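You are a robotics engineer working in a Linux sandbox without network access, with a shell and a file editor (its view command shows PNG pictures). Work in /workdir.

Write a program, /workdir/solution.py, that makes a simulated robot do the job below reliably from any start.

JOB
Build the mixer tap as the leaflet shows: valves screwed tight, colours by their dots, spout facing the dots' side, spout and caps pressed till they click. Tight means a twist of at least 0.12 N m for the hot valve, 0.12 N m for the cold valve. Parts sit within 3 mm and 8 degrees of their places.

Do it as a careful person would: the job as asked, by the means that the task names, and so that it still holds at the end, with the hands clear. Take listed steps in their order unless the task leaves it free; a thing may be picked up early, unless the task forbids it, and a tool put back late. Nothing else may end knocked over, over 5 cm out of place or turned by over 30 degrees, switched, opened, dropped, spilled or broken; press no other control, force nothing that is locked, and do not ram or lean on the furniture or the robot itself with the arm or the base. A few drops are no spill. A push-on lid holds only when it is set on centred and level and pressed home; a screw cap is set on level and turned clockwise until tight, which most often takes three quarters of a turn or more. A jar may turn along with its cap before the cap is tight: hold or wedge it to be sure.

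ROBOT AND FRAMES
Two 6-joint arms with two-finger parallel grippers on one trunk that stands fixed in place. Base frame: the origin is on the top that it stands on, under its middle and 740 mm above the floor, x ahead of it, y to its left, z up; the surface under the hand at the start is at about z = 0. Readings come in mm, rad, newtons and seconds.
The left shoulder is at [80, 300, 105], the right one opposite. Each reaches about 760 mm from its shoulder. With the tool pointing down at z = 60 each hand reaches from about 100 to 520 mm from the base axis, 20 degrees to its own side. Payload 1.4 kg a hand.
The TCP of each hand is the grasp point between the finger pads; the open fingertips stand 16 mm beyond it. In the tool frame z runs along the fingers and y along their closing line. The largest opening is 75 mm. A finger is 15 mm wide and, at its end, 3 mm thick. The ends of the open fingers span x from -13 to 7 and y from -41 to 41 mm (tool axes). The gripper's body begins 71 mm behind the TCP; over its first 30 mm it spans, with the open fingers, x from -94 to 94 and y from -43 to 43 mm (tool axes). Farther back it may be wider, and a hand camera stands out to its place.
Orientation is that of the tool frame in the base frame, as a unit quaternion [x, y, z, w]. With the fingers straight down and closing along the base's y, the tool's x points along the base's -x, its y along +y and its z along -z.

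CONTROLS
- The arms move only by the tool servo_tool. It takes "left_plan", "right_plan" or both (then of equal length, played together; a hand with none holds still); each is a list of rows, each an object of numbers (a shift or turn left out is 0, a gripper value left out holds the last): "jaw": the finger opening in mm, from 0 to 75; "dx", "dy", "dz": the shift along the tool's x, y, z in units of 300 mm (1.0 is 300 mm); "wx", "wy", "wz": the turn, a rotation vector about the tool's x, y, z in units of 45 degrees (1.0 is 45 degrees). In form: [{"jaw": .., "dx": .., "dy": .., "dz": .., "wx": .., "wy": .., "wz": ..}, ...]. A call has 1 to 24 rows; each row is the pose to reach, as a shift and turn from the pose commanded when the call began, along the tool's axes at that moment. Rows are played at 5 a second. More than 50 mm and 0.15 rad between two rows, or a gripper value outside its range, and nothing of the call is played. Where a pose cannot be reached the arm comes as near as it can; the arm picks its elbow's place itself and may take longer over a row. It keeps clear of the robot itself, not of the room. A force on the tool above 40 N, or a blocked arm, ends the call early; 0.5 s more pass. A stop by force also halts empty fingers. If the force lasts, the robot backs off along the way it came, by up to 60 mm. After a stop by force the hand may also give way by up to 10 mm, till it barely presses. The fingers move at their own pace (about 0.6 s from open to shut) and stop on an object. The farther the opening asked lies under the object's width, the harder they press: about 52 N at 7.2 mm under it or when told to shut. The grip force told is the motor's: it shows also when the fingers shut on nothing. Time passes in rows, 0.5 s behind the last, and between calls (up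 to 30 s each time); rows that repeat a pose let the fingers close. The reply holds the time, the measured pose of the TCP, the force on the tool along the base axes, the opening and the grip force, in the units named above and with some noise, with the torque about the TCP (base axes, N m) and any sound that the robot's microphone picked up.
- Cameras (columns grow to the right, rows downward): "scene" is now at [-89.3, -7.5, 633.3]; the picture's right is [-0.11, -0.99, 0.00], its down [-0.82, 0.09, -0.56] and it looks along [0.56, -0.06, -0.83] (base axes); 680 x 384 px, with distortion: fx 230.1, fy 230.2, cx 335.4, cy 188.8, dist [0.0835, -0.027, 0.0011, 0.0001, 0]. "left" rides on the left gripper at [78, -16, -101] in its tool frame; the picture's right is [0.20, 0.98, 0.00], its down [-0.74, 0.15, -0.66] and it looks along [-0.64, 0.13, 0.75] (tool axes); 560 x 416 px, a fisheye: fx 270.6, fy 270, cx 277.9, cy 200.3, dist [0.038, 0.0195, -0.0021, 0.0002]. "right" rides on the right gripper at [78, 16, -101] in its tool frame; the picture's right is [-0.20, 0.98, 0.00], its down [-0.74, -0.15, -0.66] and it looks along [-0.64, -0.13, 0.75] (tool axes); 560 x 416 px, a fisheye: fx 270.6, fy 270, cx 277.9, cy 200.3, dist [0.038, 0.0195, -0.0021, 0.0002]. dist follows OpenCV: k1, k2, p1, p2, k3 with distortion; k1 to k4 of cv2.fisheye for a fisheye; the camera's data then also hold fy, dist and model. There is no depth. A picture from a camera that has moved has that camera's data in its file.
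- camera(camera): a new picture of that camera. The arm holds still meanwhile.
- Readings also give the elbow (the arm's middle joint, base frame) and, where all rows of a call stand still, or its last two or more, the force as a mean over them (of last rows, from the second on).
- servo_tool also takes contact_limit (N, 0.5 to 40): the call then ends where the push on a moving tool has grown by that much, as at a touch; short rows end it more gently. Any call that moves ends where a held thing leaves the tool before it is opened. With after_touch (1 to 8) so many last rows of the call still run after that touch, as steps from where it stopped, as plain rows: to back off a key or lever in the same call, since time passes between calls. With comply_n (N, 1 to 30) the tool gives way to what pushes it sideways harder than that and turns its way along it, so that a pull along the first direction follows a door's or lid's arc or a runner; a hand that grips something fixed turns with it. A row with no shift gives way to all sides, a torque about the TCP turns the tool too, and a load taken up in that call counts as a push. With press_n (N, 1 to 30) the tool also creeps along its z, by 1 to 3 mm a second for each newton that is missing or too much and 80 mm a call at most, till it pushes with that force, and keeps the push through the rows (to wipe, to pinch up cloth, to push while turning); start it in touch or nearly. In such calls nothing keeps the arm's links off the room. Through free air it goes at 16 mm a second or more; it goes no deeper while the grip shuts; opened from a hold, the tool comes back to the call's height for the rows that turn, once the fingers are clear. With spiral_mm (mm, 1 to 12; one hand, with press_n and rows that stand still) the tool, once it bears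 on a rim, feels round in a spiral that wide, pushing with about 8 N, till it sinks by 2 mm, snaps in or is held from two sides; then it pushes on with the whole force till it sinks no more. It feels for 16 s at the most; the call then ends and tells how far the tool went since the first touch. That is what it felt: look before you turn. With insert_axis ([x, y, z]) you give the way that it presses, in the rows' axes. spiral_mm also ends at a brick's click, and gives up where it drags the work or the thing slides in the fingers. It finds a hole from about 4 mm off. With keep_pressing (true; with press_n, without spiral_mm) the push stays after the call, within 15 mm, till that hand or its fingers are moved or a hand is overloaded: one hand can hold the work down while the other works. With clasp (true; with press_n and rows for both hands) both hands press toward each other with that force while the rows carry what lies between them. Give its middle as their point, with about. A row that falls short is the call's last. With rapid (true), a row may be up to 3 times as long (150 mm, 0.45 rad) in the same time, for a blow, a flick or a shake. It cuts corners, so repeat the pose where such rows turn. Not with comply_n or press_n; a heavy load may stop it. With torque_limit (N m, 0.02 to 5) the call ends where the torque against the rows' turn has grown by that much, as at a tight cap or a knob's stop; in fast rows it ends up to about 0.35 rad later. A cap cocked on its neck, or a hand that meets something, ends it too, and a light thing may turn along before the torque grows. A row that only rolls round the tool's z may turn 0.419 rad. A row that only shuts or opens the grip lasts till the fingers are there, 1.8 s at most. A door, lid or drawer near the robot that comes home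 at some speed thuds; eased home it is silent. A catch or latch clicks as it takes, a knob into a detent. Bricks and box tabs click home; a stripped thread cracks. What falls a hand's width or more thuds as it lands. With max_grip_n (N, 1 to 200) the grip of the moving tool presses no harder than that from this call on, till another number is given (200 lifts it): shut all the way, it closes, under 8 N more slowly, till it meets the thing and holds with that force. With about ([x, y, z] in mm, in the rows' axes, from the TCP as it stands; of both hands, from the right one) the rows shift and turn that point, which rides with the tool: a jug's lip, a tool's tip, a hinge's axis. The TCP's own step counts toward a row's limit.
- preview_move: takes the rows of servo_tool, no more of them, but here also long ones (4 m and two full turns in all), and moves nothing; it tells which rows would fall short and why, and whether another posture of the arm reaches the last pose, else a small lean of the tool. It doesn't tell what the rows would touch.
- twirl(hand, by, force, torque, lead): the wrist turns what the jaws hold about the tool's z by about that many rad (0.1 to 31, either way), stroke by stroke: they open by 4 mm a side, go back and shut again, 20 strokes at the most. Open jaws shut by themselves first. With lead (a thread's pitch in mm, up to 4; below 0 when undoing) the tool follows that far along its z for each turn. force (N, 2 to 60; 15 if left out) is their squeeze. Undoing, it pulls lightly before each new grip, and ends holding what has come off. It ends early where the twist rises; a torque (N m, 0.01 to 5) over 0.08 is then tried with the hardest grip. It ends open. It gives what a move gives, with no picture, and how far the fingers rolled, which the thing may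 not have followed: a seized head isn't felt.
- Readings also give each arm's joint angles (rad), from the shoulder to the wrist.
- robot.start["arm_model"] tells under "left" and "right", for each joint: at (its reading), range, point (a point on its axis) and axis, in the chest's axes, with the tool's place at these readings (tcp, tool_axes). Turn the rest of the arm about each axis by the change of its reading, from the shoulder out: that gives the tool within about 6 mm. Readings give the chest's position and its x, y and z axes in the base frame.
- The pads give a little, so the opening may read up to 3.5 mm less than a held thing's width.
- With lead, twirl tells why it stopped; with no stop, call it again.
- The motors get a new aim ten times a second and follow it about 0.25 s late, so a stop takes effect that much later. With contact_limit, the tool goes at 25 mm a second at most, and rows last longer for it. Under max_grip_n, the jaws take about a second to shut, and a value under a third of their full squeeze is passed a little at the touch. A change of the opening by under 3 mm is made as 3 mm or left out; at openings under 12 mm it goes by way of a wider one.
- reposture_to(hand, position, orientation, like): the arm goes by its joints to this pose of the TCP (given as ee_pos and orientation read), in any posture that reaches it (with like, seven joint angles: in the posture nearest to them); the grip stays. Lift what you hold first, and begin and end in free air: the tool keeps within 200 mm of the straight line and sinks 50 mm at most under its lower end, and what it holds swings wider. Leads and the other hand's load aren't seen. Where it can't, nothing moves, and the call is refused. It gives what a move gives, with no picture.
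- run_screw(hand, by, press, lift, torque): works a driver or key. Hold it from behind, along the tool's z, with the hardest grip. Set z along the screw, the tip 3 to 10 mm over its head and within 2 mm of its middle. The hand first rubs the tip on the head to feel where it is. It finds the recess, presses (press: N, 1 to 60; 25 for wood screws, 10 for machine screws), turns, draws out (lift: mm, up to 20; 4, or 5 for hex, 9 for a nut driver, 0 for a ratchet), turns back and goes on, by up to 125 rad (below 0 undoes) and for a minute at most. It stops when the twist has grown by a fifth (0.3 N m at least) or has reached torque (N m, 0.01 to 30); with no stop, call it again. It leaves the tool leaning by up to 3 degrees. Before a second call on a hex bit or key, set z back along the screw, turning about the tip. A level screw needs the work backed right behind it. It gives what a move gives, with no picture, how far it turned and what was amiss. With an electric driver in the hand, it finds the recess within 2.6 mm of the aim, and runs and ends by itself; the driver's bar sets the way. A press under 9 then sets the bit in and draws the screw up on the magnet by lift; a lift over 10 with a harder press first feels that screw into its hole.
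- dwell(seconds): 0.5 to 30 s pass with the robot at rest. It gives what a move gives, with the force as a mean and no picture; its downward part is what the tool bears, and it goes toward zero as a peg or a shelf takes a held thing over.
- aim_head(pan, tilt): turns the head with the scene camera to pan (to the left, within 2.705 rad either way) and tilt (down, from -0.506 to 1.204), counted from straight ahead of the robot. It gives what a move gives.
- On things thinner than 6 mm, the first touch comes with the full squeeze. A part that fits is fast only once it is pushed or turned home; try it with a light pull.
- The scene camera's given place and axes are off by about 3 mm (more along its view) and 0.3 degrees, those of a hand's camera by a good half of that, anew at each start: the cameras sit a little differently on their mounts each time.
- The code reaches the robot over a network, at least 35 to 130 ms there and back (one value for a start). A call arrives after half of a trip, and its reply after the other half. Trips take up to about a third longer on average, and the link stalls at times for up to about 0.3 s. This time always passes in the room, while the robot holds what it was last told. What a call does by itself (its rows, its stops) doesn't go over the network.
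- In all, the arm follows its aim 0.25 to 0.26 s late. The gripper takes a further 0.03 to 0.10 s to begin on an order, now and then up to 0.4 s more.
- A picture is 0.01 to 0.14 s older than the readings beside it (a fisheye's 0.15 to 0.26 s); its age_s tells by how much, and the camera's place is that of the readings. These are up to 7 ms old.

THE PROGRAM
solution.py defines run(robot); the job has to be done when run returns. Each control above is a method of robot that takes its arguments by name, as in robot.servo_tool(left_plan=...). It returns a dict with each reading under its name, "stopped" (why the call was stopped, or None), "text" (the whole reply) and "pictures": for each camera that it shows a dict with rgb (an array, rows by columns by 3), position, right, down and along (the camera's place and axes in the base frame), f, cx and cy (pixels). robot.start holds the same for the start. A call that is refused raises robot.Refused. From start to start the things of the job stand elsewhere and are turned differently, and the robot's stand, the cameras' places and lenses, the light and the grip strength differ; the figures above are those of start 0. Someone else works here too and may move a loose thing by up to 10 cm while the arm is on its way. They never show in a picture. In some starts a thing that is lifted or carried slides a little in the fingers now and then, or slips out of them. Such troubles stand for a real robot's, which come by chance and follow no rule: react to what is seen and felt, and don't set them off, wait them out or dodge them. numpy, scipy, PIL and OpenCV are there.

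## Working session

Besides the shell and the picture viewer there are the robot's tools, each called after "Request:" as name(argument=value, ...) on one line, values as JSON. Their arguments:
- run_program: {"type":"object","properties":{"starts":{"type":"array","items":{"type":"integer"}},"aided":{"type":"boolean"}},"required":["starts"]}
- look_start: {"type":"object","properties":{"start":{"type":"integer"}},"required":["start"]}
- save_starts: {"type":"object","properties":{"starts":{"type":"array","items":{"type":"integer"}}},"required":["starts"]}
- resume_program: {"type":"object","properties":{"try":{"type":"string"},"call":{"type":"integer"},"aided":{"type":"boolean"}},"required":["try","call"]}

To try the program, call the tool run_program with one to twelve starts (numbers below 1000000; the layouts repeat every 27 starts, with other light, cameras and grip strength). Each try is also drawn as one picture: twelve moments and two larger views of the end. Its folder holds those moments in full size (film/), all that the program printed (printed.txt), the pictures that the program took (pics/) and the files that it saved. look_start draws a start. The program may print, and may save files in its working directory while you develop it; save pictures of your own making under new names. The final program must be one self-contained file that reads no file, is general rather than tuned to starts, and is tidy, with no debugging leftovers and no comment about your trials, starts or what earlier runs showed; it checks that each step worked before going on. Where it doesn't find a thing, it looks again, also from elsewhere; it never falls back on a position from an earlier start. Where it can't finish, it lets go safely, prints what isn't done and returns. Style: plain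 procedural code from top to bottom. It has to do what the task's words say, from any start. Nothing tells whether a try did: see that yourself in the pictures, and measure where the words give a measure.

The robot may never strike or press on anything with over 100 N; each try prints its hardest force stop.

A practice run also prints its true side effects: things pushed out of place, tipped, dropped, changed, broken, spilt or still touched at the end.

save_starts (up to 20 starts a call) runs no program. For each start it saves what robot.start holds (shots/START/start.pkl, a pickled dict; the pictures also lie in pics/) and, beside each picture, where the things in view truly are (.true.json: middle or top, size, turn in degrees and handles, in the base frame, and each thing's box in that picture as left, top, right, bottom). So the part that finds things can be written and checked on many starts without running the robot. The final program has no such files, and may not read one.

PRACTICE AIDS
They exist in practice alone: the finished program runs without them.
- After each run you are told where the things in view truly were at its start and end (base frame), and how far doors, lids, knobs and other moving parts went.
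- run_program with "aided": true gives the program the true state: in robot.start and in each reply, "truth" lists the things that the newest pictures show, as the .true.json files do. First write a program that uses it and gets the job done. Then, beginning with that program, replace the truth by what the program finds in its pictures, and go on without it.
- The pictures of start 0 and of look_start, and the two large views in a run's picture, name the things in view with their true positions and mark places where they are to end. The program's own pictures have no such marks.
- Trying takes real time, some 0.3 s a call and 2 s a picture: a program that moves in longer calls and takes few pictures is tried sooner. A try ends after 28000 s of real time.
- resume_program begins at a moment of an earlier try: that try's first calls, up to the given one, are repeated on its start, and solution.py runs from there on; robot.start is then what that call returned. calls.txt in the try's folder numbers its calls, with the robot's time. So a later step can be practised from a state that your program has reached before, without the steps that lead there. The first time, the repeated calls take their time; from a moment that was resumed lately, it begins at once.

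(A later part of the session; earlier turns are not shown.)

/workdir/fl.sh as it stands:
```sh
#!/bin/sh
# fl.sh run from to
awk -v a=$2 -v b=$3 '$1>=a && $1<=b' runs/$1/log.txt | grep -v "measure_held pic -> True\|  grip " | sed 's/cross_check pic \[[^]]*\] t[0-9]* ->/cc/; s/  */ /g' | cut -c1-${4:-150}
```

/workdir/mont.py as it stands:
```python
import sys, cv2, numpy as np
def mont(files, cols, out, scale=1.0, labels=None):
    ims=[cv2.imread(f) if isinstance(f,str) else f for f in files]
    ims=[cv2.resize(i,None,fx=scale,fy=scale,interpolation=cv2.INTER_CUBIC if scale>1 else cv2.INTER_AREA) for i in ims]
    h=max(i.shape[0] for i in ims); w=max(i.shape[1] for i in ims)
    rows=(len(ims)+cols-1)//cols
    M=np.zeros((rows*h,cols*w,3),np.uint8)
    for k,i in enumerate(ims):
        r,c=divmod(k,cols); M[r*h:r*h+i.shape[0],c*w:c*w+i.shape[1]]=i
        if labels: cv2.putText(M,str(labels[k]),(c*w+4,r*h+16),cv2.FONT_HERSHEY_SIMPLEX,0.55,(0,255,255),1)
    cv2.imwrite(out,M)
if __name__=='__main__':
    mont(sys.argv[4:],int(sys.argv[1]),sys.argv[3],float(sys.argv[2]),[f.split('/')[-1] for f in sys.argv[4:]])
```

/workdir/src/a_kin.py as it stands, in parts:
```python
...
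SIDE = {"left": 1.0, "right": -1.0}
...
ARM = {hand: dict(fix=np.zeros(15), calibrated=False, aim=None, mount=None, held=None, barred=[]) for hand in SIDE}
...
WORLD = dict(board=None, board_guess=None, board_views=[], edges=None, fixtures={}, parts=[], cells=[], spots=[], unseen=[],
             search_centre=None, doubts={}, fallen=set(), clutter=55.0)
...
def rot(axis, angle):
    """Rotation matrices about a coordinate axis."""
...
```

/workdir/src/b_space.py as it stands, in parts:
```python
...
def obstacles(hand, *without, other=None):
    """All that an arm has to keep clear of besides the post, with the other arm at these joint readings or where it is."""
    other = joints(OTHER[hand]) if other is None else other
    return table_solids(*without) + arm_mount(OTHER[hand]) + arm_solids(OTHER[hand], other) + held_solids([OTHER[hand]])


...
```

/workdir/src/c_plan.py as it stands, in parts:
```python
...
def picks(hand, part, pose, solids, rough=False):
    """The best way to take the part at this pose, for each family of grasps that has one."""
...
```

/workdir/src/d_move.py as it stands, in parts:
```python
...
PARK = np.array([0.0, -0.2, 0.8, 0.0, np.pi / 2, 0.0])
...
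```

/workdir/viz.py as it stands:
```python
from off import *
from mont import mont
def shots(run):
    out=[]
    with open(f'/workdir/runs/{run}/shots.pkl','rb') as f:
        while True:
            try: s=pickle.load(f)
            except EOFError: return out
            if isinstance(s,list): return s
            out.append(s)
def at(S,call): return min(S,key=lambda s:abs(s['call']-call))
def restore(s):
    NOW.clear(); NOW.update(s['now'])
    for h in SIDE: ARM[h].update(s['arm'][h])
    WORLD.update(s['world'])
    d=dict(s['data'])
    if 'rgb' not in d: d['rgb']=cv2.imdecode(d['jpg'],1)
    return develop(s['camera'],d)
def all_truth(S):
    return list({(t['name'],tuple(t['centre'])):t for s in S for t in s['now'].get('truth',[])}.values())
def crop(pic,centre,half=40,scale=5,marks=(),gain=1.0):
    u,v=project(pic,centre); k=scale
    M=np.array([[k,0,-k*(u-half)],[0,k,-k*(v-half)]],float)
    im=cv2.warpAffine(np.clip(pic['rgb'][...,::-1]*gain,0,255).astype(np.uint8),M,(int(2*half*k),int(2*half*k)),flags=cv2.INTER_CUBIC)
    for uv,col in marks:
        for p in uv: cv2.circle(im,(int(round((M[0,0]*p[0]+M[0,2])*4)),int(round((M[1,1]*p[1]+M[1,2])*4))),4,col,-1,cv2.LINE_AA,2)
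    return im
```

```bash
cd /workdir; ./fl.sh 051_start43 680 730 200 | grep  "plan_for\|push\|STOP\|snap\|press_home\|lower\|observe oth"; ./fl.sh 051_start35 548 596 200 | grep  "plan_for\|push\|STOP\|snap\|press_home\|lower\|observe oth"; ./fl.sh 051_start23 818 832 200; cat > k2.py <<'E'
from viz import *
S=shots('051_start43'); s=at(S,897); restore(s)
part=[p for p in WORLD['parts'] if p['seated']==('handle','hot') or p['seated']==('handle','cold')]
for p in part:
  for hand in SIDE:
    pose=(p['pose'][0],rot(2,0.28)@p['pose'][1])
    print(p['seated'],hand,[(round(k['score'],1),k['width'],int(np.degrees(np.arccos(-k['tool'][1][2,2])))) for k in picks(hand,p,pose,obstacles(hand,p,other=PARK))],len(ARM[hand]['barred']))
E
python3 k2.py
```

```text
 685 lower right [684.4 -83.6 16.5] t133 6 [-0.7 -0.2 0.7] 8 -> True at [684. -83.4 16.9] F [-4.9 -1.8 -0.1] w 37.0
 696 observe oth -> sd 0.7 b0.4 foot [-76. 2.2 119.4] t1.8 y30.0 [-78.4 2.1 127. ] y123 t1
 700 lower right [359.3 -5.1 130.3] t132 -> True at [359.7 -4.9 130. ] F [ 0.2 -0.5 0.9] w 17.5
 704 lower right [359.3 -5.1 123.8] t132 3 -> True at [360.4 -4.9 123.7] F [-5.3 -3.9 10.4] w 17.5
 708 observe oth -> sd 0.6 b0.4 foot [-74.7 -0.2 108.7] t1.8 y29.7 [-77.4 0.1 117. ] y122 t10
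 710 press_home right hot cap [367.4 -0.1 106.5] t0
 711 push at [359.7 -4.6 124.7] F [-2.1 -1.5 7.1] w 17.5 turn [ 0.2 -0.7 -0.3]
 712 push at [359.7 -4.7 124.7] F [-2.7 -1.3 6.7] w 17.5 turn [ 0.3 -0.7 -0.3]
 713 push at [359.6 -5. 124. ] F [-2.4 -1.4 9.7] w 17.5 turn [ 0.8 -1.3 -0.4]
 714 push at [359.6 -4.9 123.5] F [-6. -5.3 10.2] w 17.5 turn [ 1. -1.6 -0.3]
 715 push at [359.5 -5.5 123.6] F [-2.5 -1.5 9.4] w 17.5 turn [ 1.6 -2.2 -0.3]
 716 push at [359.8 -5.2 122.7] F [-6.4 -4.8 12.4] w 17.5 turn [ 2. -2.6 -0.2]
 717 push at [359.1 -5. 122.8] F [-4.6 -2.5 13.1] w 17.5 turn [ 2.4 -3.5 -0.7]
 718 push at [358.7 -4.8 122.5] F [-2.9 -3.1 13.1] w 17.5 turn [ 2.9 -4.2 -0.8]
 719 push at [358.9 -4.9 119.9] F [-6.6 -6.2 16.3] w 17.5 turn [ 3.2 -4.7 -0.8]
 720 push at [358.8 -5.5 121.2] F [-6.6 -3.5 18.4] w 17.5 turn [ 3.9 -5.7 -1. ]
 721 push at [358.3 -5.3 121.6] F [-5. -4. 13.7] w 17.5 turn [ 4.4 -6.2 -1.1]
 722 push at [357.7 -5.7 117.9] F [-3.5 -3. 18.4] w 17.5 turn [ 5. -6.9 -1.3]
 723 push at [357.9 -6. 115.6] F [-7.4 -5.1 19.4] w 17.5 turn [ 5.6 -7.4 -1.2]
 724 SOUND heard: snap
 726 press_home -> None at [355. -5.3 121.5] F [4.5 2.3 1. ] w 17.5
 729 plan_for [cold cap [ 84.3 -49.2 1.4] t0] cold -> [cold cap [ 84.3 -49.2 1.4] t0, plan right w19 j37 s-0.7 tool [ 90.1 -52.5 19.6] lean 38] 
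 548 plan_for [hot cap [ 535.9 -513.5 0.1] t0] hot -> [hot cap [ 535.9 -513.5 0.1] t0, plan right w19 j37 s-0.4 tool [ 531.4 -510.9 19.4] lean 20] 
 557 lower right [ 531.2 -512.7 20.9] t160 6 [-0.3 0.2 0.9] 8 -> True at [ 531.5 -513.1 20.9] F [-3. 1. -1.] w 37.0
 568 observe oth -> sd 0.6 b1.1 foot [-74.2 3. 123.3] t0.7 y44.9 [-76. 3.1 131. ] y101 t1
 573 observe oth -> sd 0.5 b1.1 foot [-75.3 0. 118.7] t0.1 y45.1 [-77.4 0.2 126. ] y102 t0
 577 lower right [ 325. -189.3 128.6] t160 -> True at [ 325.3 -189.2 128.8] F [-0.6 -0.6 -0.5] w 17.8
 583 lower right [ 325. -189.3 122.1] t160 3 -> False at [ 325. -188.7 122.6] F [ 0.6 -0.3 14.6] w 17.8
 587 observe oth -> sd 0.6 b1.1 foot [-75.7 -0. 108. ] t0.2 y45.3 [-77.4 0.2 115. ] y102 t0
 589 press_home right hot cap [ 330.5 -188.8 106.5] t0
 590 push at [ 324.9 -188.5 123.3] F [ 0.6 -0.9 13. ] w 17.8 turn [ 0. -0.6 0.3]
 591 push at [ 325.3 -188.6 124.1] F [-2.5 -1.3 0.3] w 17.8 turn [-0.1 -0.5 0.3]
 592 SOUND heard: snap
 593 press_home -> None at [ 324.8 -188.3 123.2] F [ 0. -0.1 -1.8] w 17.8
 596 plan_for [cold cap [140. -79.6 0.5] t0] cold -> [cold cap [140. -79.6 0.5] t0, plan right w19 j37 s-0.4 tool [143.7 -83.3 19.7] lean 20] 
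 818 press_home -> None at [250.7 303.2 109.9] F [-2. -2.4 19.2] w 18.5
 820 put_in_place -> None 
 821 off_seat pic spout [250.3 310.6 43. ] t0 -> [-8.50, 0.009, 0.7] 
 821 mount -> True 
 821 square_up handle [251. 235.6 88.5] t0
 822 STOP None ['right hand out of reach, approached as far as the arm can: row 21 (row 21: the arm is stretched; short by 31.0 mm and 0.052 rad)']
 828 look_at [251. 235.6 121.5] 130 210 -> pic 
 828 off_seat pic handle [251. 235.6 88.5] t0 [0.40, 0.40, 0.60] 0.50 [-0.7 -0.5 -0.3 -0.2 0. 0.2 0.3 0.5 0.7] -> [-0.17, -0.275, 0.4] 
 831 look_at [251. 235.6 121.5] 130 210 -> pic 
 831 off_seat pic handle [251. 235.6 88.5] t0 [0.40, 0.40, 0.60] 0.50 [-0.7 -0.5 -0.3 -0.2 0. 0.2 0.3 0.5 0.7] -> [-0.28, -0.292, 0.3] 
 831 take_again handle [251. 235.6 88.5] t0 [251. 235.6 88.5] t0
('handle', 'cold') left [] 0
('handle', 'cold') right [] 0
('handle', 'hot') left [(np.float64(-0.5), np.float64(57.0), 38), (np.float64(-0.6), np.float64(57.0), 44), (np.float64(-0.7), np.float64(57.0), 47), (np.float64(-0.7), np.float64(57.0), 50), (np.float64(-0.8), np.float64(57.0), 52), (np.float64(-1.3), np.float64(57.0), 25), (np.float64(-1.3), np.float64(57.0), 14), (np.float64(-1.8), np.float64(30.0), 29), (np.float64(-2.0), np.float64(30.0), 38), (np.float64(-2.1), np.float64(30.0), 44), (np.float64(-2.2), np.float64(30.0), 47), (np.float64(-2.2), np.float64(30.0), 50), (np.float64(-2.3), np.float64(30.0), 52)] 0
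('handle', 'hot') right [(np.float64(-0.5), np.float64(57.0), 38), (np.float64(-0.6), np.float64(57.0), 44), (np.float64(-0.7), np.float64(57.0), 47), (np.float64(-0.7), np.float64(57.0), 50), (np.float64(-0.8), np.float64(57.0), 52), (np.float64(-1.6), np.float64(30.0), 19), (np.float64(-1.8), np.float64(30.0), 29), (np.float64(-2.0), np.float64(30.0), 38), (np.float64(-2.1), np.float64(30.0), 44), (np.float64(-2.2), np.float64(30.0), 47), (np.float64(-2.2), np.float64(30.0), 50), (np.float64(-2.3), np.float64(30.0), 10), (np.float64(-2.3), np.float64(30.0), 52)] 0
```

```bash
cd /workdir; wc -l src/*.py; cat src/l_mount.py
```

```text
   169 src/a_kin.py
   264 src/b_space.py
   278 src/c_plan.py
   137 src/d_move.py
   156 src/e_picture.py
   123 src/f_search.py
   209 src/g_outline.py
    52 src/h_survey.py
   110 src/i_calibrate.py
   270 src/j_find.py
   190 src/k_handle.py
   395 src/l_mount.py
    19 src/z_run.py
  2372 total
# ------------------------------------------------------------------ putting parts in their places

# Offsets for the trials at a seat, along and across the direction in which the held part's place is least sure.
TRIALS = [(0, 0), (0, 0), (0, 0), (-2, 0), (2, 0), (0, 2), (0, -2), (-4.5, 0), (4.5, 0)]
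# The doubt in its place with which a part is tried.
SURE = {"valve": 0.9, "cover": 3.0, "handle": 1.2, "cap": 1.2, "spout": 0.7}
THREAD, PITCH = 5.0, 5.0 / 3
FLATS = np.pi / 3
TIGHT = 0.3
CLICKING = ("cap", "spout")
SQUARE = np.radians(3.5)


def board_in(picture):
    """The board as this picture shows it, and the doubt in that: near the hand it is truer than the calibration."""
    board, fit = WORLD["board"], measure_board(picture, False, 0.42, 15)
    return (fit["pose"], 2 * fit["cov"]) if fit else (board, doubt(board, picture["eye"], 2, 0.6))


def push_down(hand, force, **options):
    down = (read_pose(hand)[1].T @ -UP).tolist()
    send(hand, [ARM[hand]["aim"] or read_pose(hand)] * 10, press_n=force, insert_axis=down, **options)


def bear(hand, push, axes):
    """A step toward pushing straight down with this force, while the soft joints try to turn the tool from these axes."""
    force, now = np.array(NOW[hand + "_ft_force"]), read_pose(hand)
    aim = ARM[hand]["aim"] or now
    shift = unit(force * FLAT) * np.clip(0.7 * (length(force * FLAT) - 2), 0, 8) + np.clip(0.9 * (force[2] - push), -8, 8) * UP
    return send(hand, [(aim[0] + shift, turn(0.6 * turn_vector(axes @ now[1].T)) @ aim[1])] * 2)


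def ease_off(hand, axes):
    """Gives way till the tool hardly presses any more, but no higher than the arm can have been bent."""
    start, bent = read_pose(hand)[0], 0.5 * NOW[hand + "_ft_force"][2] + 1
    for step in range(12):
        force, (position, turned) = np.array(NOW[hand + "_ft_force"]), read_pose(hand)
        if force[2] < 5 and length(force * FLAT) < 9 or (position - start)[2] > bent or length((position - start) * FLAT) > 8:
            break
        bear(hand, 1.5, axes if step < 3 else turned)


def least_sure(cov):
    """The largest level spread of a place, and its direction."""
    values, vectors = np.linalg.eigh(cov[..., :2, :2])
    return np.sqrt(values[..., 1]), vectors[..., 1]


def watch(hand, point, merit):
    """Brings the free hand to a view of a point on the held part. merit rates the camera's places; zero won't do."""
    other = OTHER[hand]
    views = [view_options(other, point, near, far, openness=10) for near, far in ((140, 300), (300, 600))]
    q, score = (np.concatenate(values) for values in zip(*views))
    if not (ARM[other]["calibrated"] and len(q)):
        return False
    lowered, worth = moved(arm_solids(hand, joints(hand)), (-30 * UP, np.eye(3))), merit(true_camera(other, q)[0])
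    score = np.where((worth > 0) & (clearance(other, q, 75, lowered)[:, 1] > 14), score + 8 * worth, -99)
    return any(score[k] > -50 and travel(other, q[k], 75) for k in np.argsort(-score)[:2])


def observe(hand, camera, board, cov):
    """Measures the held part against the board in a new picture. Returns the doubt left; None if it doesn't show."""
    picture = photograph(camera)
    seen, blur = board_in(picture)
    return measure_held(hand, picture, cov, carried(blur, held_pose(hand)[0] - seen[0]), chain(seen, inverse(board)))


def locate_held(hand, board, cov, views):
    """Measures the held part with both hands' cameras, and from up to so many new views while its place is in doubt."""
    def merit(eyes):
        way = held_pose(hand)[0] - eyes
        along = way[:, :, None] * way[:, None]
        error = (length(way)[:, None, None] ** 2 * np.eye(3) - along) / 500 ** 2 + along / 60 ** 2
        after = least_sure(np.linalg.inv(np.linalg.inv(cov[:3, :3]) + np.linalg.inv(error)))[0]
        return np.maximum(0.85 - after / least_sure(cov)[0], 0)

    def looked(camera):
        left = observe(hand, camera, board, cov)
        return cov if left is None else left

    cov = looked(hand)
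    if not is_parked(OTHER[hand]):
        cov = looked(OTHER[hand])
    for _ in range(views):
        if least_sure(cov)[0] < SURE[ARM[hand]["held"]["kind"]] or not watch(hand, held_pose(hand)[0] + 6 * UP, merit):
            break
        cov = looked(OTHER[hand])
    return cov


def feed(hand, seat):
    """Feeds the held part past the mouth of its seat, which is given in the board's frame. True if it shows there."""
    part, board = ARM[hand]["held"], WORLD["board"]
    kind, entry = part["kind"], ENTRY_Z[part["kind"]]

    def tool_at(z, aside=0):
        return shifted(chain(chain(board, (seat[0] * FLAT + z * UP, seat[1])), inverse(part["in_hand"])), aside)

    def stirred(cov, slide, pivot):
        return cov + grip_doubt(hand, slide, pivot) + doubt(seat, seat[0], slide / 2, 0.2)

    if not (reach(hand, tool_at(entry + HOVER + 3)) and holding(hand)):
        return False
    board, cov = board_in(photograph(hand))[0], np.zeros((6, 6))
    for trial, (along, across) in enumerate(TRIALS):
        for views in (2, 1, 0):
            cov = locate_held(hand, board, stirred(cov, 2.5, 3) if views == 2 and trial % 3 == 0 else stirred(cov, 0.4, 0.2), views)
            way = np.r_[least_sure(cov)[1], 0]
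            aside = along * way + across * np.cross(UP, way)
            goal, tool = tool_at(entry + HOVER, aside), tool_pose(hand)
            q, room = joints_for(hand, tool_at(seat[0][2]))
            if length(turn_vector(goal[1] @ tool[1].T)) > 0.17 or room < 0 or clearance(hand, q, opening(hand), table_solids()).min() < -3:
                return False
            settle(hand, goal, 0.7)
            if length((goal[0] - tool[0]) * FLAT) < 2.5:
                break
        axes = read_pose(hand)[1]
        lower(hand, tool_at(entry - 1, aside), patience=4.5)
        if not lower(hand, tool_at(seat[0][2] + (2 if kind == "spout" else -2)), 3, patience=6, guided=True) and kind == "valve" and trial > 1:
            push_down(hand, 10, spiral_mm=4)
        if NOW["clicked"]:
            return True
        if not holding(hand):
            return False
        ease_off(hand, axes)
        cov = locate_held(hand, board, stirred(cov, 1.5, 2), 0)
        foot = chain(inverse(board), held_pose(hand))[0]
        if foot[2] < PAST[kind] and length((foot - seat[0]) * FLAT) < 6:
            return True
        if abs(foot[2] - entry) < 6:
            gain = cov[2] / (cov[2, 2] + 0.5)
            part["in_hand"] = chain(inverse(tool_pose(hand)), nudged(held_pose(hand), gain * (entry + 0.3 - foot[2])))
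            cov = cov - np.outer(gain, cov[2])
        nudge(hand, (entry + HOVER - foot[2]) * UP)
        settle(hand, shifted(tool_pose(hand), (entry + HOVER + 2 - held_pose(hand)[0][2]) * UP), 2)
    return False


def face_front(hand, part):
    """Turns the spout, gripped loose in its socket, till its outlet is straight ahead. After the click it is locked."""
    foot, axes = part["pose"]
    outlet = foot + axes @ SPOUT_LINE[-2]
    for _ in range(4):
        if not watch(hand, outlet, lambda eyes: np.maximum(3 * length(np.cross(unit(outlet - eyes), axes[:, 0])) - 2.2, 0.01)):
            break
        seen = off_seat(photograph(OTHER[hand]), part, [0.4, 0.4, 2], 1.2, np.radians(np.arange(-15, 16, 3)))
        if seen and seen["blur"] < np.radians(1):
            if abs(seen["yaw"]) < np.radians(1.5):
                break
            back = rot(2, -seen["yaw"])
            slide(hand, chain((foot - back @ foot, back), tool_pose(hand)), fresh=True)
    park(OTHER[hand])


def press_home(hand, part):
    """Pushes the held part down, harder step by step, till there is a click. Then takes the push off."""
    if part["kind"] == "spout" and not NOW["clicked"]:
        face_front(hand, part)
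    (start, axes), push = read_pose(hand), 6.0
    for _ in range(45):
        if NOW["clicked"] or length((read_pose(hand)[0] - start) * [2, 2, 1]) > 32 or not bear(hand, push, axes):
            break
        push += 2 if length(NOW[hand + "_ft_force"] * FLAT) < 7 else 0.3
    ease_off(hand, axes)


def release(plan):
    set_jaw(plan["hand"], plan["jaw"])
    slide(plan["hand"], backed(tool_pose(plan["hand"]), BACK_OFF), fresh=True)


def take_again(part, pose):
    """Takes a fresh hold of a part that stands on the board at this pose. Returns the grasp, or None."""
    kind = part["kind"]
    plans = [pick for hand in working_hands() for pick in picks(hand, part, pose, obstacles(hand, part, other=PARK))]
    plan = max(plans, key=lambda pick: pick["score"] - 8 * pick["tool"][1][2, 2] * (kind != "spout") + RANDOM.random() / 2, default=None)
    hand = plan and plan["hand"]
    if not (plan and park(OTHER[hand]) and reach(hand, backed(plan["tool"], BACK_OFF), plan["jaw"])):
        return None
    tool = chain(board_in(photograph(hand))[0], chain(inverse(WORLD["board"]), plan["tool"]))
    if close_in(hand, tool) and abs(set_jaw(hand, 0, GRIP[kind]) - plan["width"]) < 5:
        return plan
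    release(plan)
    return None


def press_again(part, high):
    """Presses a part home that stands this high over its seat."""
    plan = take_again(part, shifted(part["pose"], high * UP))
    if plan:
        if part["kind"] in CLICKING:
            press_home(plan["hand"], part)
        else:
            axes = read_pose(plan["hand"])[1]
            push_down(plan["hand"], 10, spiral_mm=3)
            ease_off(plan["hand"], axes)
        release(plan)


def off_seat(picture, part, shifts=(0.4, 0.4, 5), tilt=0.5, turns=(0,)):
    """How far over its seat a picture shows a part, how far turned, and the doubt in that turn. None if it isn't there."""
    kind, board = part["kind"], board_in(picture)[0]
    seat = chain(board, chain(inverse(WORLD["board"]), part["pose"]))
    others = table_solids(part, WORLD["board"]) + moved(SOLIDS["board"], board)
    cov = doubt(seat, seat[0], shifts, [tilt, tilt, 5])
    fits = [seek_outline(picture, kind, part["side"], (seat[0], rot(2, angle) @ seat[1]), cov, others, 4 + 2 * shifts[2]) for angle in turns]
    fit = max(fits, key=lambda fit: fit["merit"])
    if fit["share"] < LEAST_SHARE[kind]:
        return None
    return dict(high=(fit["pose"][0] - seat[0])[2], yaw=yaw_of(fit["pose"][1] @ seat[1].T), blur=np.sqrt(fit["cov"][5, 5]))


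def checked_height(part):
    """How far over its seat a part stands, as the nearer hand or else a view from elsewhere shows it; None if it isn't there."""
    hand = min(working_hands(), key=lambda hand: length(tool_pose(hand)[0] - part["pose"][0]))
    seen = off_seat(photograph(hand), part) if length(tool_pose(hand)[0] - part["pose"][0]) < 200 else None
    for near, far in ((150, 220), (200, 280)):
        if seen is None or seen["high"] > 2.5:
            picture = look_at(middle(part["kind"], part["pose"]), near, far, part)
            seen = picture and off_seat(picture, part) or seen
    return seen and seen["high"]


def square_up(part):
    """Looks at a mounted handle, and turns it back if two views in a row show that it isn't square to the board."""
    foot, axes = part["pose"]
    last = None
    for _ in range(8):
        picture = look_at(foot + 33 * UP, 130, 210)
        seen = picture and off_seat(picture, part, [0.4, 0.4, 0.6], 0.5, np.radians(np.arange(-40, 41, 10)))
        if not seen:
            continue
        if abs(seen["yaw"]) < SQUARE:
            return
        agreed, last = last is not None and abs(seen["yaw"] - last) < SQUARE, seen["yaw"]
        plan = agreed and take_again(part, (foot, rot(2, last) @ axes))
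        if plan:
            back, last = rot(2, -last), None
            settle(plan["hand"], chain((foot - back @ foot, back), tool_pose(plan["hand"])), 1)
            release(plan)


def nut_grips(board, side, yaws, lean, high):
    """Tool poses that hold the nut of a valve standing this high over its seat."""
    foot = board[0] + board[1] @ [SOCKET_X[side], 0, SEAT_Z["valve"]] + np.reshape(high, (-1, 1)) * UP
    return around(foot + 27.5 * UP, tool_axes(yaws, lean), foot[:, 2] + 23.5)


def stroke_plan(side):
    """The hand, lean, first heading and sweep that turn a valve farthest at one go."""
    yaws, options = np.radians(np.arange(360, -360, -5.0)), []
    for hand in SIDE:
        solids = obstacles(hand, other=PARK)
        for lean in np.radians([0, 12, 24, 36, 48, -12]):
            low, high = (nut_grips(WORLD["board"], side, yaws, lean, z) for z in (1, THREAD))
            good = (rate(hand, low, 42, solids) > -2) & (rate(hand, backed(high, BACK_OFF), 42, solids) > -2.5)
            run = 0
            for yaw, usable_here in zip(yaws, good & ARM[hand]["calibrated"]):
                run = run + 1 if usable_here else 0
                sweep = np.radians(5 * (run - 1))
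                options.append((min(sweep, 3.7) - 2.5 * abs(lean) + 0.1 * sweep, hand, lean, yaw + sweep, sweep))
    return max((option for option in options if option[4] > 0.65), default=[0])[1:]


def screw_down(part):
    """Turns a valve clockwise, stroke by stroke, till it twice resists with a firm twist."""
    side, plan = part["side"], stroke_plan(part["side"])
    if not plan:
        return False
    hand, lean, first, sweep = plan
    board, turned = WORLD["board"], 0.0

    def grips(yaws, turns):
        return nut_grips(board, side, np.atleast_1d(yaws), lean, np.maximum(THREAD - PITCH * turns / (2 * np.pi) - 0.5, 0))

    def swing(start, end, turns, **options):
        yaws = np.linspace(start, end, int(abs(end - start) / 0.135) + 2)[1:]
        poses = zip(*grips(yaws, turns + max(start - end, 0) * np.linspace(0, 1, len(yaws))))
        return send(hand, [as_read(hand, pose) for pose in poses], **options)

    if not (park(OTHER[hand]) and reach(hand, backed(some(grips(first, 0), 0), BACK_OFF), 42)):
        return False
    board, yaw, stops = board_in(photograph(hand))[0], first, 0
    for _ in range(40):
        if turned > 5 * 2 * np.pi or not settle(hand, some(grips(yaw, turned), 0), 1) or not 19 < set_jaw(hand, 0, 30) < 27:
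            break
        end = max(first - sweep, yaw - 3.45)
        while stops < 2 and yaw > end + 0.25:
            before = tool_pose(hand)[1]
            free = swing(yaw, end, turned, torque_limit=TIGHT)
            gone = yaw - end if free else -turn_vector(tool_pose(hand)[1] @ before.T)[2]
            resisted = "torque" in (NOW["stopped"] or "")
            yaw, turned, stops = yaw - gone, turned + gone, 0 if not resisted else stops + 1 if gone < 0.35 else 1
            if not resisted:
                break
        if stops == 2:
            break
        set_jaw(hand, 42)
        back = min(yaw + FLATS * max(np.floor((first - yaw) / FLATS + 0.01), 1), first)
        swing(yaw, back, turned, fresh=True)
        yaw = back
    set_jaw(hand, 42)
    slide(hand, backed(tool_pose(hand), BACK_OFF), fresh=True)
    return stops == 2


def make_fast(part):
    """Screws or presses a part down on its seat till it shows there and is tight or has clicked. False if it won't."""
    NOW["clicked"] = part["clicked"]
    for _ in range(6):
        tight = part["kind"] != "valve" or screw_down(part)
        high = checked_height(part)
        if part["kind"] in CLICKING and NOW["clicked"]:
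            return True
        if high is None:
            count_as_fallen(part, part["pose"][0])
            return False
        if part["kind"] not in CLICKING and tight and high < 2.5:
            return True
        if part["kind"] != "valve":
            press_again(part, max(high, 1.5))
    return False


def put_in_place(hand, side, loosely):
    """Takes the held part to its seat and lets it go there. One that clicks is pressed first, unless it is to stay loose."""
    part, NOW["clicked"] = ARM[hand]["held"], False
    kind = part["kind"]
    for _ in range(3):
        score, seat = best_seat(hand, kind, side, part["in_hand"], part["width"], obstacles(hand))
        fed = score > -50 and feed(hand, chain(inverse(WORLD["board"]), seat))
        if fed or not holding(hand):
            break
    if not (fed and kind == "spout"):
        park(OTHER[hand])
    if fed:
        if kind in CLICKING and not loosely:
            press_home(hand, dict(part, pose=seat))
        part.update(seated=(kind, side), clicked=NOW["clicked"])
        let_go(hand, shifted(seat, -THREAD * UP * (kind == "valve")))


def plan_for(parts, side):
    """The part to take next and how: straight to its seat, by way of a better spot, or first dragged out of a tight place."""
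    tight = []
    for planner in (lambda part: direct_plan(part, part["pose"], side), lambda part: detour_plan(part, side), swing_plan, drag_plan):
        plans = [(part, plan) for part in parts for plan in [planner(part)] if plan]
        for part, plan in sorted(plans, key=lambda pair: -pair[1]["score"]):
            if plan["gain"] > 0.3 if "gain" in plan else plan["score"] > -3.3 or "spot" in plan and plan["ease"] > -2.6:
                return part, plan
            tight.append((part, plan))
    return tight[0] if tight else (None, None)


def mount(kind, side, loosely=False):
    """Finds a part of this kind and gets it to its seat, trying again after whatever goes amiss on the way.

    Where the spout on its stand bars the way to a part, it waits loosely in its socket till its turn comes."""
    searches = 0
    for _ in range(28):
        for part in [part for part in WORLD["parts"] if part["seated"] == (kind, side)]:
            done = loosely or make_fast(part)
            if done or is_known(part):
                return done
        parts = find_parts(kind, side, 1)
        if not parts:
            searches += 1
            if searches > 3:
                return False
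            WORLD["fallen"].add(kind)
            search_again(WORLD["search_centre"])
            continue
        part, plan = plan_for(parts, side)
        if not plan or plan.get("gain", 9) < 0.6:
            spouts = [spout for spout in loose_parts("spout") if spout is not parts[0] and length(spout["pose"][0] - parts[0]["pose"][0]) < 250]
            if spouts and mount("spout", None, True):
                continue
        if not plan:
            for part in parts:
                part["range"] = 0 if part.get("in_stand") else 999
            continue
        hand, part["lay"] = plan["hand"], part["pose"]
        if "way" in plan:
            drag(part, plan)
            continue
        if not pick_up(part, plan):
            continue
        if "spot" in plan:
            put_down(hand, plan["spot"])
        else:
            put_in_place(hand, side, loosely)
        set_aside(hand)
    return False
```

```bash
cd /workdir; cat src/z_run.py; cat src/k_handle.py
```

```text
def run(robot):
    NOW.update(robot.start, robot=robot)
    note_mounts(robot.start)
    for hand in SIDE:
        raise_arm(hand)
    left_over = list(STEPS)
    if survey_station() and survey_parts():
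        while left_over and mount(*left_over[0]):
            left_over.pop(0)
        for part in WORLD["parts"] if not left_over else ():
            if part["seated"] and part["kind"] == "handle":
                square_up(part)
        for hand in SIDE:
            set_aside(hand)
            park(hand)
    if left_over:
        print("Not done:", ", ".join(f"{side} {kind}" if side else kind for kind, side in left_over))
    else:
        print("The tap is built.")
# ------------------------------------------------------------------ taking up and letting go

GRIP = {"valve": 200, "cover": 30, "handle": 200, "cap": 200, "spout": 200}
PRESS = 4


def refit(picture, part):
    """Measures a loose part anew where it is expected. False if it doesn't show there."""
    kind, pose = part["kind"], part["pose"]
    searches = [(resting_doubt(kind, pose, 6 * wider, 2 * wider, 3 if kind == "valve" else 1), 20 * wider) for wider in (1, 2)]
    if kind == "spout":
        searches = [(doubt(pose, pose[0], [2, 2, 1], [0.5, 0.5, 1]), 8) if part.get("in_stand") else (doubt(pose, middle(kind, pose), 4, 2), 20)]
    for cov, reach in searches:
        fit = seek_outline(picture, kind, part["side"], pose, cov, table_solids(part), reach, 4)
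        if fit["share"] > LEAST_SHARE[kind] and fit["support"] > max(15, 0.75 * reach) and (kind != "spout" or fit["strain"] < 12):
            part["pose"] = fit["pose"]
            return True
    return False


def grip_doubt(hand, slide, pivot):
    """Covariance of a held part that may have slid and pivoted between the pads by so much."""
    tool = tool_pose(hand)
    return doubt(held_pose(hand), tool[0] + tool[1] @ PAD, np.array([1, 0.25, 1]) * slide, np.array([0.4, 1, 0.4]) * pivot, tool[1])


def measure_held(hand, picture, cov, blur=0, over=(np.zeros(3), np.eye(3))):
    """Corrects how the held part sits in the fingers, and returns the doubt left in that; None if it doesn't show.

    over: how the picture shows the surroundings shifted from where they are thought to be."""
    part, tool = ARM[hand]["held"], chain(over, tool_pose(hand))

    def attempt(pivot, slack, reach):
        spin = rot(1, np.radians(pivot))
        start = chain(chain(tool, (PAD - spin @ PAD, spin)), part["in_hand"])
        return refine(picture, part["kind"], part["side"], start, cov + grip_doubt(hand, *slack), blur, table_solids(), reach)

    best = attempt(0, (0, 0), 10)
    others = [attempt(pivot, (1.5, 4), 10) for pivot in (-18, -9, 9, 18) if part["kind"] == "valve"]
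    best = max([fit for fit in [best] + others if fit], key=lambda fit: fit["merit"] + 6 * (fit is best), default=None)
    if not best and (picture["camera"] == hand or part["kind"] == "spout"):
        best = attempt(0, (6, 7), 26)
    if best:
        part["in_hand"] = chain(inverse(tool), best["pose"])
    return best and best["cov"]


def holding(hand):
    """Whether the part is still between the fingers. If it isn't, it will be searched for under the hand."""
    held = ARM[hand]["held"]
    if held and set_jaw(hand, 0, GRIP[held["kind"]]) < 3:
        ARM[hand]["held"] = None
        count_as_fallen(held, tool_pose(hand)[0])
    return ARM[hand]["held"] is not None


def still_there(part, hand):
    """Looks once more before a part is touched, and measures it anew if it shows well enough for that."""
    picture, before = photograph(hand), part["pose"]
    note_fixtures(picture)
    shown = in_view(picture, load_balls(part["kind"], before)[:, :3], 400).mean() > 0.45
    there = (part.get("in_stand") or shown) and refit(picture, part) or part.get("in_stand") or not shown
    found = part["pose"]
    note_parts(picture)
    if there:
        part["pose"] = found
    else:
        part["range"] = 999
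        search_again(before[0])
    return there and is_known(part)


def close_in(hand, tool):
    """Brings the open fingers to a grasp along their own direction. False if something holds them off."""
    if not settle(hand, backed(tool, 22), 1):
        return False
    if lower(hand, tool, 6, -tool[1][:, 2], 8):
        return True
    ease_off(hand, read_pose(hand)[1])
    return length(tool_pose(hand)[0] - tool[0]) < 4.5


def pick_up(part, plan):
    """Goes near a part, looks again, and takes it if it is still there. True when it is in the hand."""
    hand, kind, planned = plan["hand"], part["kind"], part["pose"]
    if not (park(OTHER[hand]) and reach(hand, backed(plan["tool"], plan["back"]), plan["jaw"]) and still_there(part, hand)):
        return False
    found = part["pose"]
    tool = chain(found, chain(inverse(planned), plan["tool"]))
    q, room = joints_for(hand, tool)
    if (length(tool[0] - plan["tool"][0]) > 14 or length(turn_vector(found[1] @ planned[1].T)) > 0.25 or room < 0
            or clearance(hand, q, plan["jaw"], obstacles(hand))[0, 1] < -1):
        return False
    if close_in(hand, tool):
        narrowest, widest = (4, 50) if "spot" in plan else (plan["width"] - 6, plan["width"] + 4)
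        if kind == "spout":
            narrowest, widest = plan["width"] - 1.8, plan["width"] + 1.8
        if narrowest < set_jaw(hand, 0, GRIP[kind]) < widest or kind == "handle" and abs(opening(hand) - plan["width"]) < 4:
            part.update(pose=None, in_hand=plan["in_hand"], gripped=plan["in_hand"],
                        width=max(plan["width"], opening(hand)), in_stand=False)
            ARM[hand]["held"] = part
            slide(hand, shifted(tool, plan["lift"] * UP), step=6)
            if holding(hand):
                measure_held(hand, photograph(hand), grip_doubt(hand, 2, 3))
            return ARM[hand]["held"] is not None
    ARM[hand]["barred"].append(q)
    set_jaw(hand, plan["jaw"])
    slide(hand, backed(tool, plan["back"]), fresh=True)
    part["range"] = 0 if part.get("in_stand") else 999
    return False


def drag(part, plan):
    """Goes near a part, looks again, sets the shut fingertips down lightly and draws them along the planned way."""
    hand, planned = plan["hand"], part["pose"]
    if not (park(OTHER[hand]) and reach(hand, shifted(plan["tool"], 26 * UP), 0) and still_there(part, hand)):
        return
    shift = chain(part["pose"], chain(inverse(planned), plan["tool"]))[0] - plan["tool"][0]
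    tool = shifted(plan["tool"], shift)
    if length(shift) > 12:
        return
    if settle(hand, shifted(tool, 8 * UP), 1):
        lower(hand, tool, patience=9)
        going = bear_down(hand, PRESS, np.zeros(3))
        for step in np.diff(plan["way"], axis=0):
            going = going and tool_pose(hand)[0][2] > tool[0][2] - 9 and bear_down(hand, PRESS, step)
        part["pose"] = plan["end"] if going else part["pose"]
    nudge(hand, 15 * UP, 8)
    slide(hand, shifted(tool_pose(hand), 15 * UP), fresh=True)
    part["range"] = 999


def let_go(hand, pose):
    """Opens the fingers and draws them back from the part, which now lies at this pose."""
    part, tool = ARM[hand]["held"], tool_pose(hand)
    set_jaw(hand, min(opening(hand) + 14, part["width"] + 12))
    ARM[hand]["held"] = None
    part["pose"] = pose
    slide(hand, backed(tool, 25), step=8, fresh=True)


def lower(hand, pose, step=3.0, up=UP, patience=3.5, guided=False):
    """Lowers the tool to a pose in short steps; False if it is held up. Unless guided, it is steered at each step."""
    lag = 0
    while lag < patience:
        above = (tool_pose(hand)[0] - pose[0]) @ up
        if above < 0.6:
            return True
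        down = min(above, step)
        if not (nudge(hand, -down * up) if guided else slide(hand, shifted(pose, (above - down) * up), fresh=True)):
            return False
        lag = max(0, lag + max(down, 1.5) - above + (tool_pose(hand)[0] - pose[0]) @ up)
    return False


def put_down(hand, spot):
    """Lays the held part on a spot of the table."""
    part = ARM[hand]["held"]
    tool = chain(spot, inverse(part["gripped"]))
    if not (reach(hand, shifted(tool, 30 * UP)) and holding(hand)):
        return False
    picture = photograph(hand)
    measure_held(hand, picture, grip_doubt(hand, 2, 3))
    note_parts(picture)
    balls = load_balls(part["kind"], chain(tool, part["in_hand"]))
    if min((solid_distance(shape, balls[:, :3]) - balls[:, 3]).min() for shape in table_solids()) < 8:
        return False
    tool = shifted(tool, (0.5 - (balls[:, 2] - balls[:, 3]).min()) * UP)
    settle(hand, shifted(tool, 8 * UP), 2)
    lower(hand, tool)
    let_go(hand, spot)
    if not is_upright(spot):
        WORLD["fallen"].add(part["kind"])
    part["range"] = 999
    return True


def set_aside(hand):
    """Lays the held part on the nearest bare spot where it can be let go, as it lay when it was taken."""
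    for spare in (1, 2, 3, 5, 8, 12):
        if not holding(hand):
            return
        part = ARM[hand]["held"]
        poses = spot_poses(part["kind"], part["lay"])
        score = rate_places(hand, part["kind"], part["gripped"], part["width"], shifted(poses, spare * UP), 30, obstacles(hand), True)
        score -= length(poses[0] - tool_pose(hand)[0]) / 300 + RANDOM.random(len(score)) / 3
        if score.max() > -50 and put_down(hand, some(poses, score.argmax())):
            return
```

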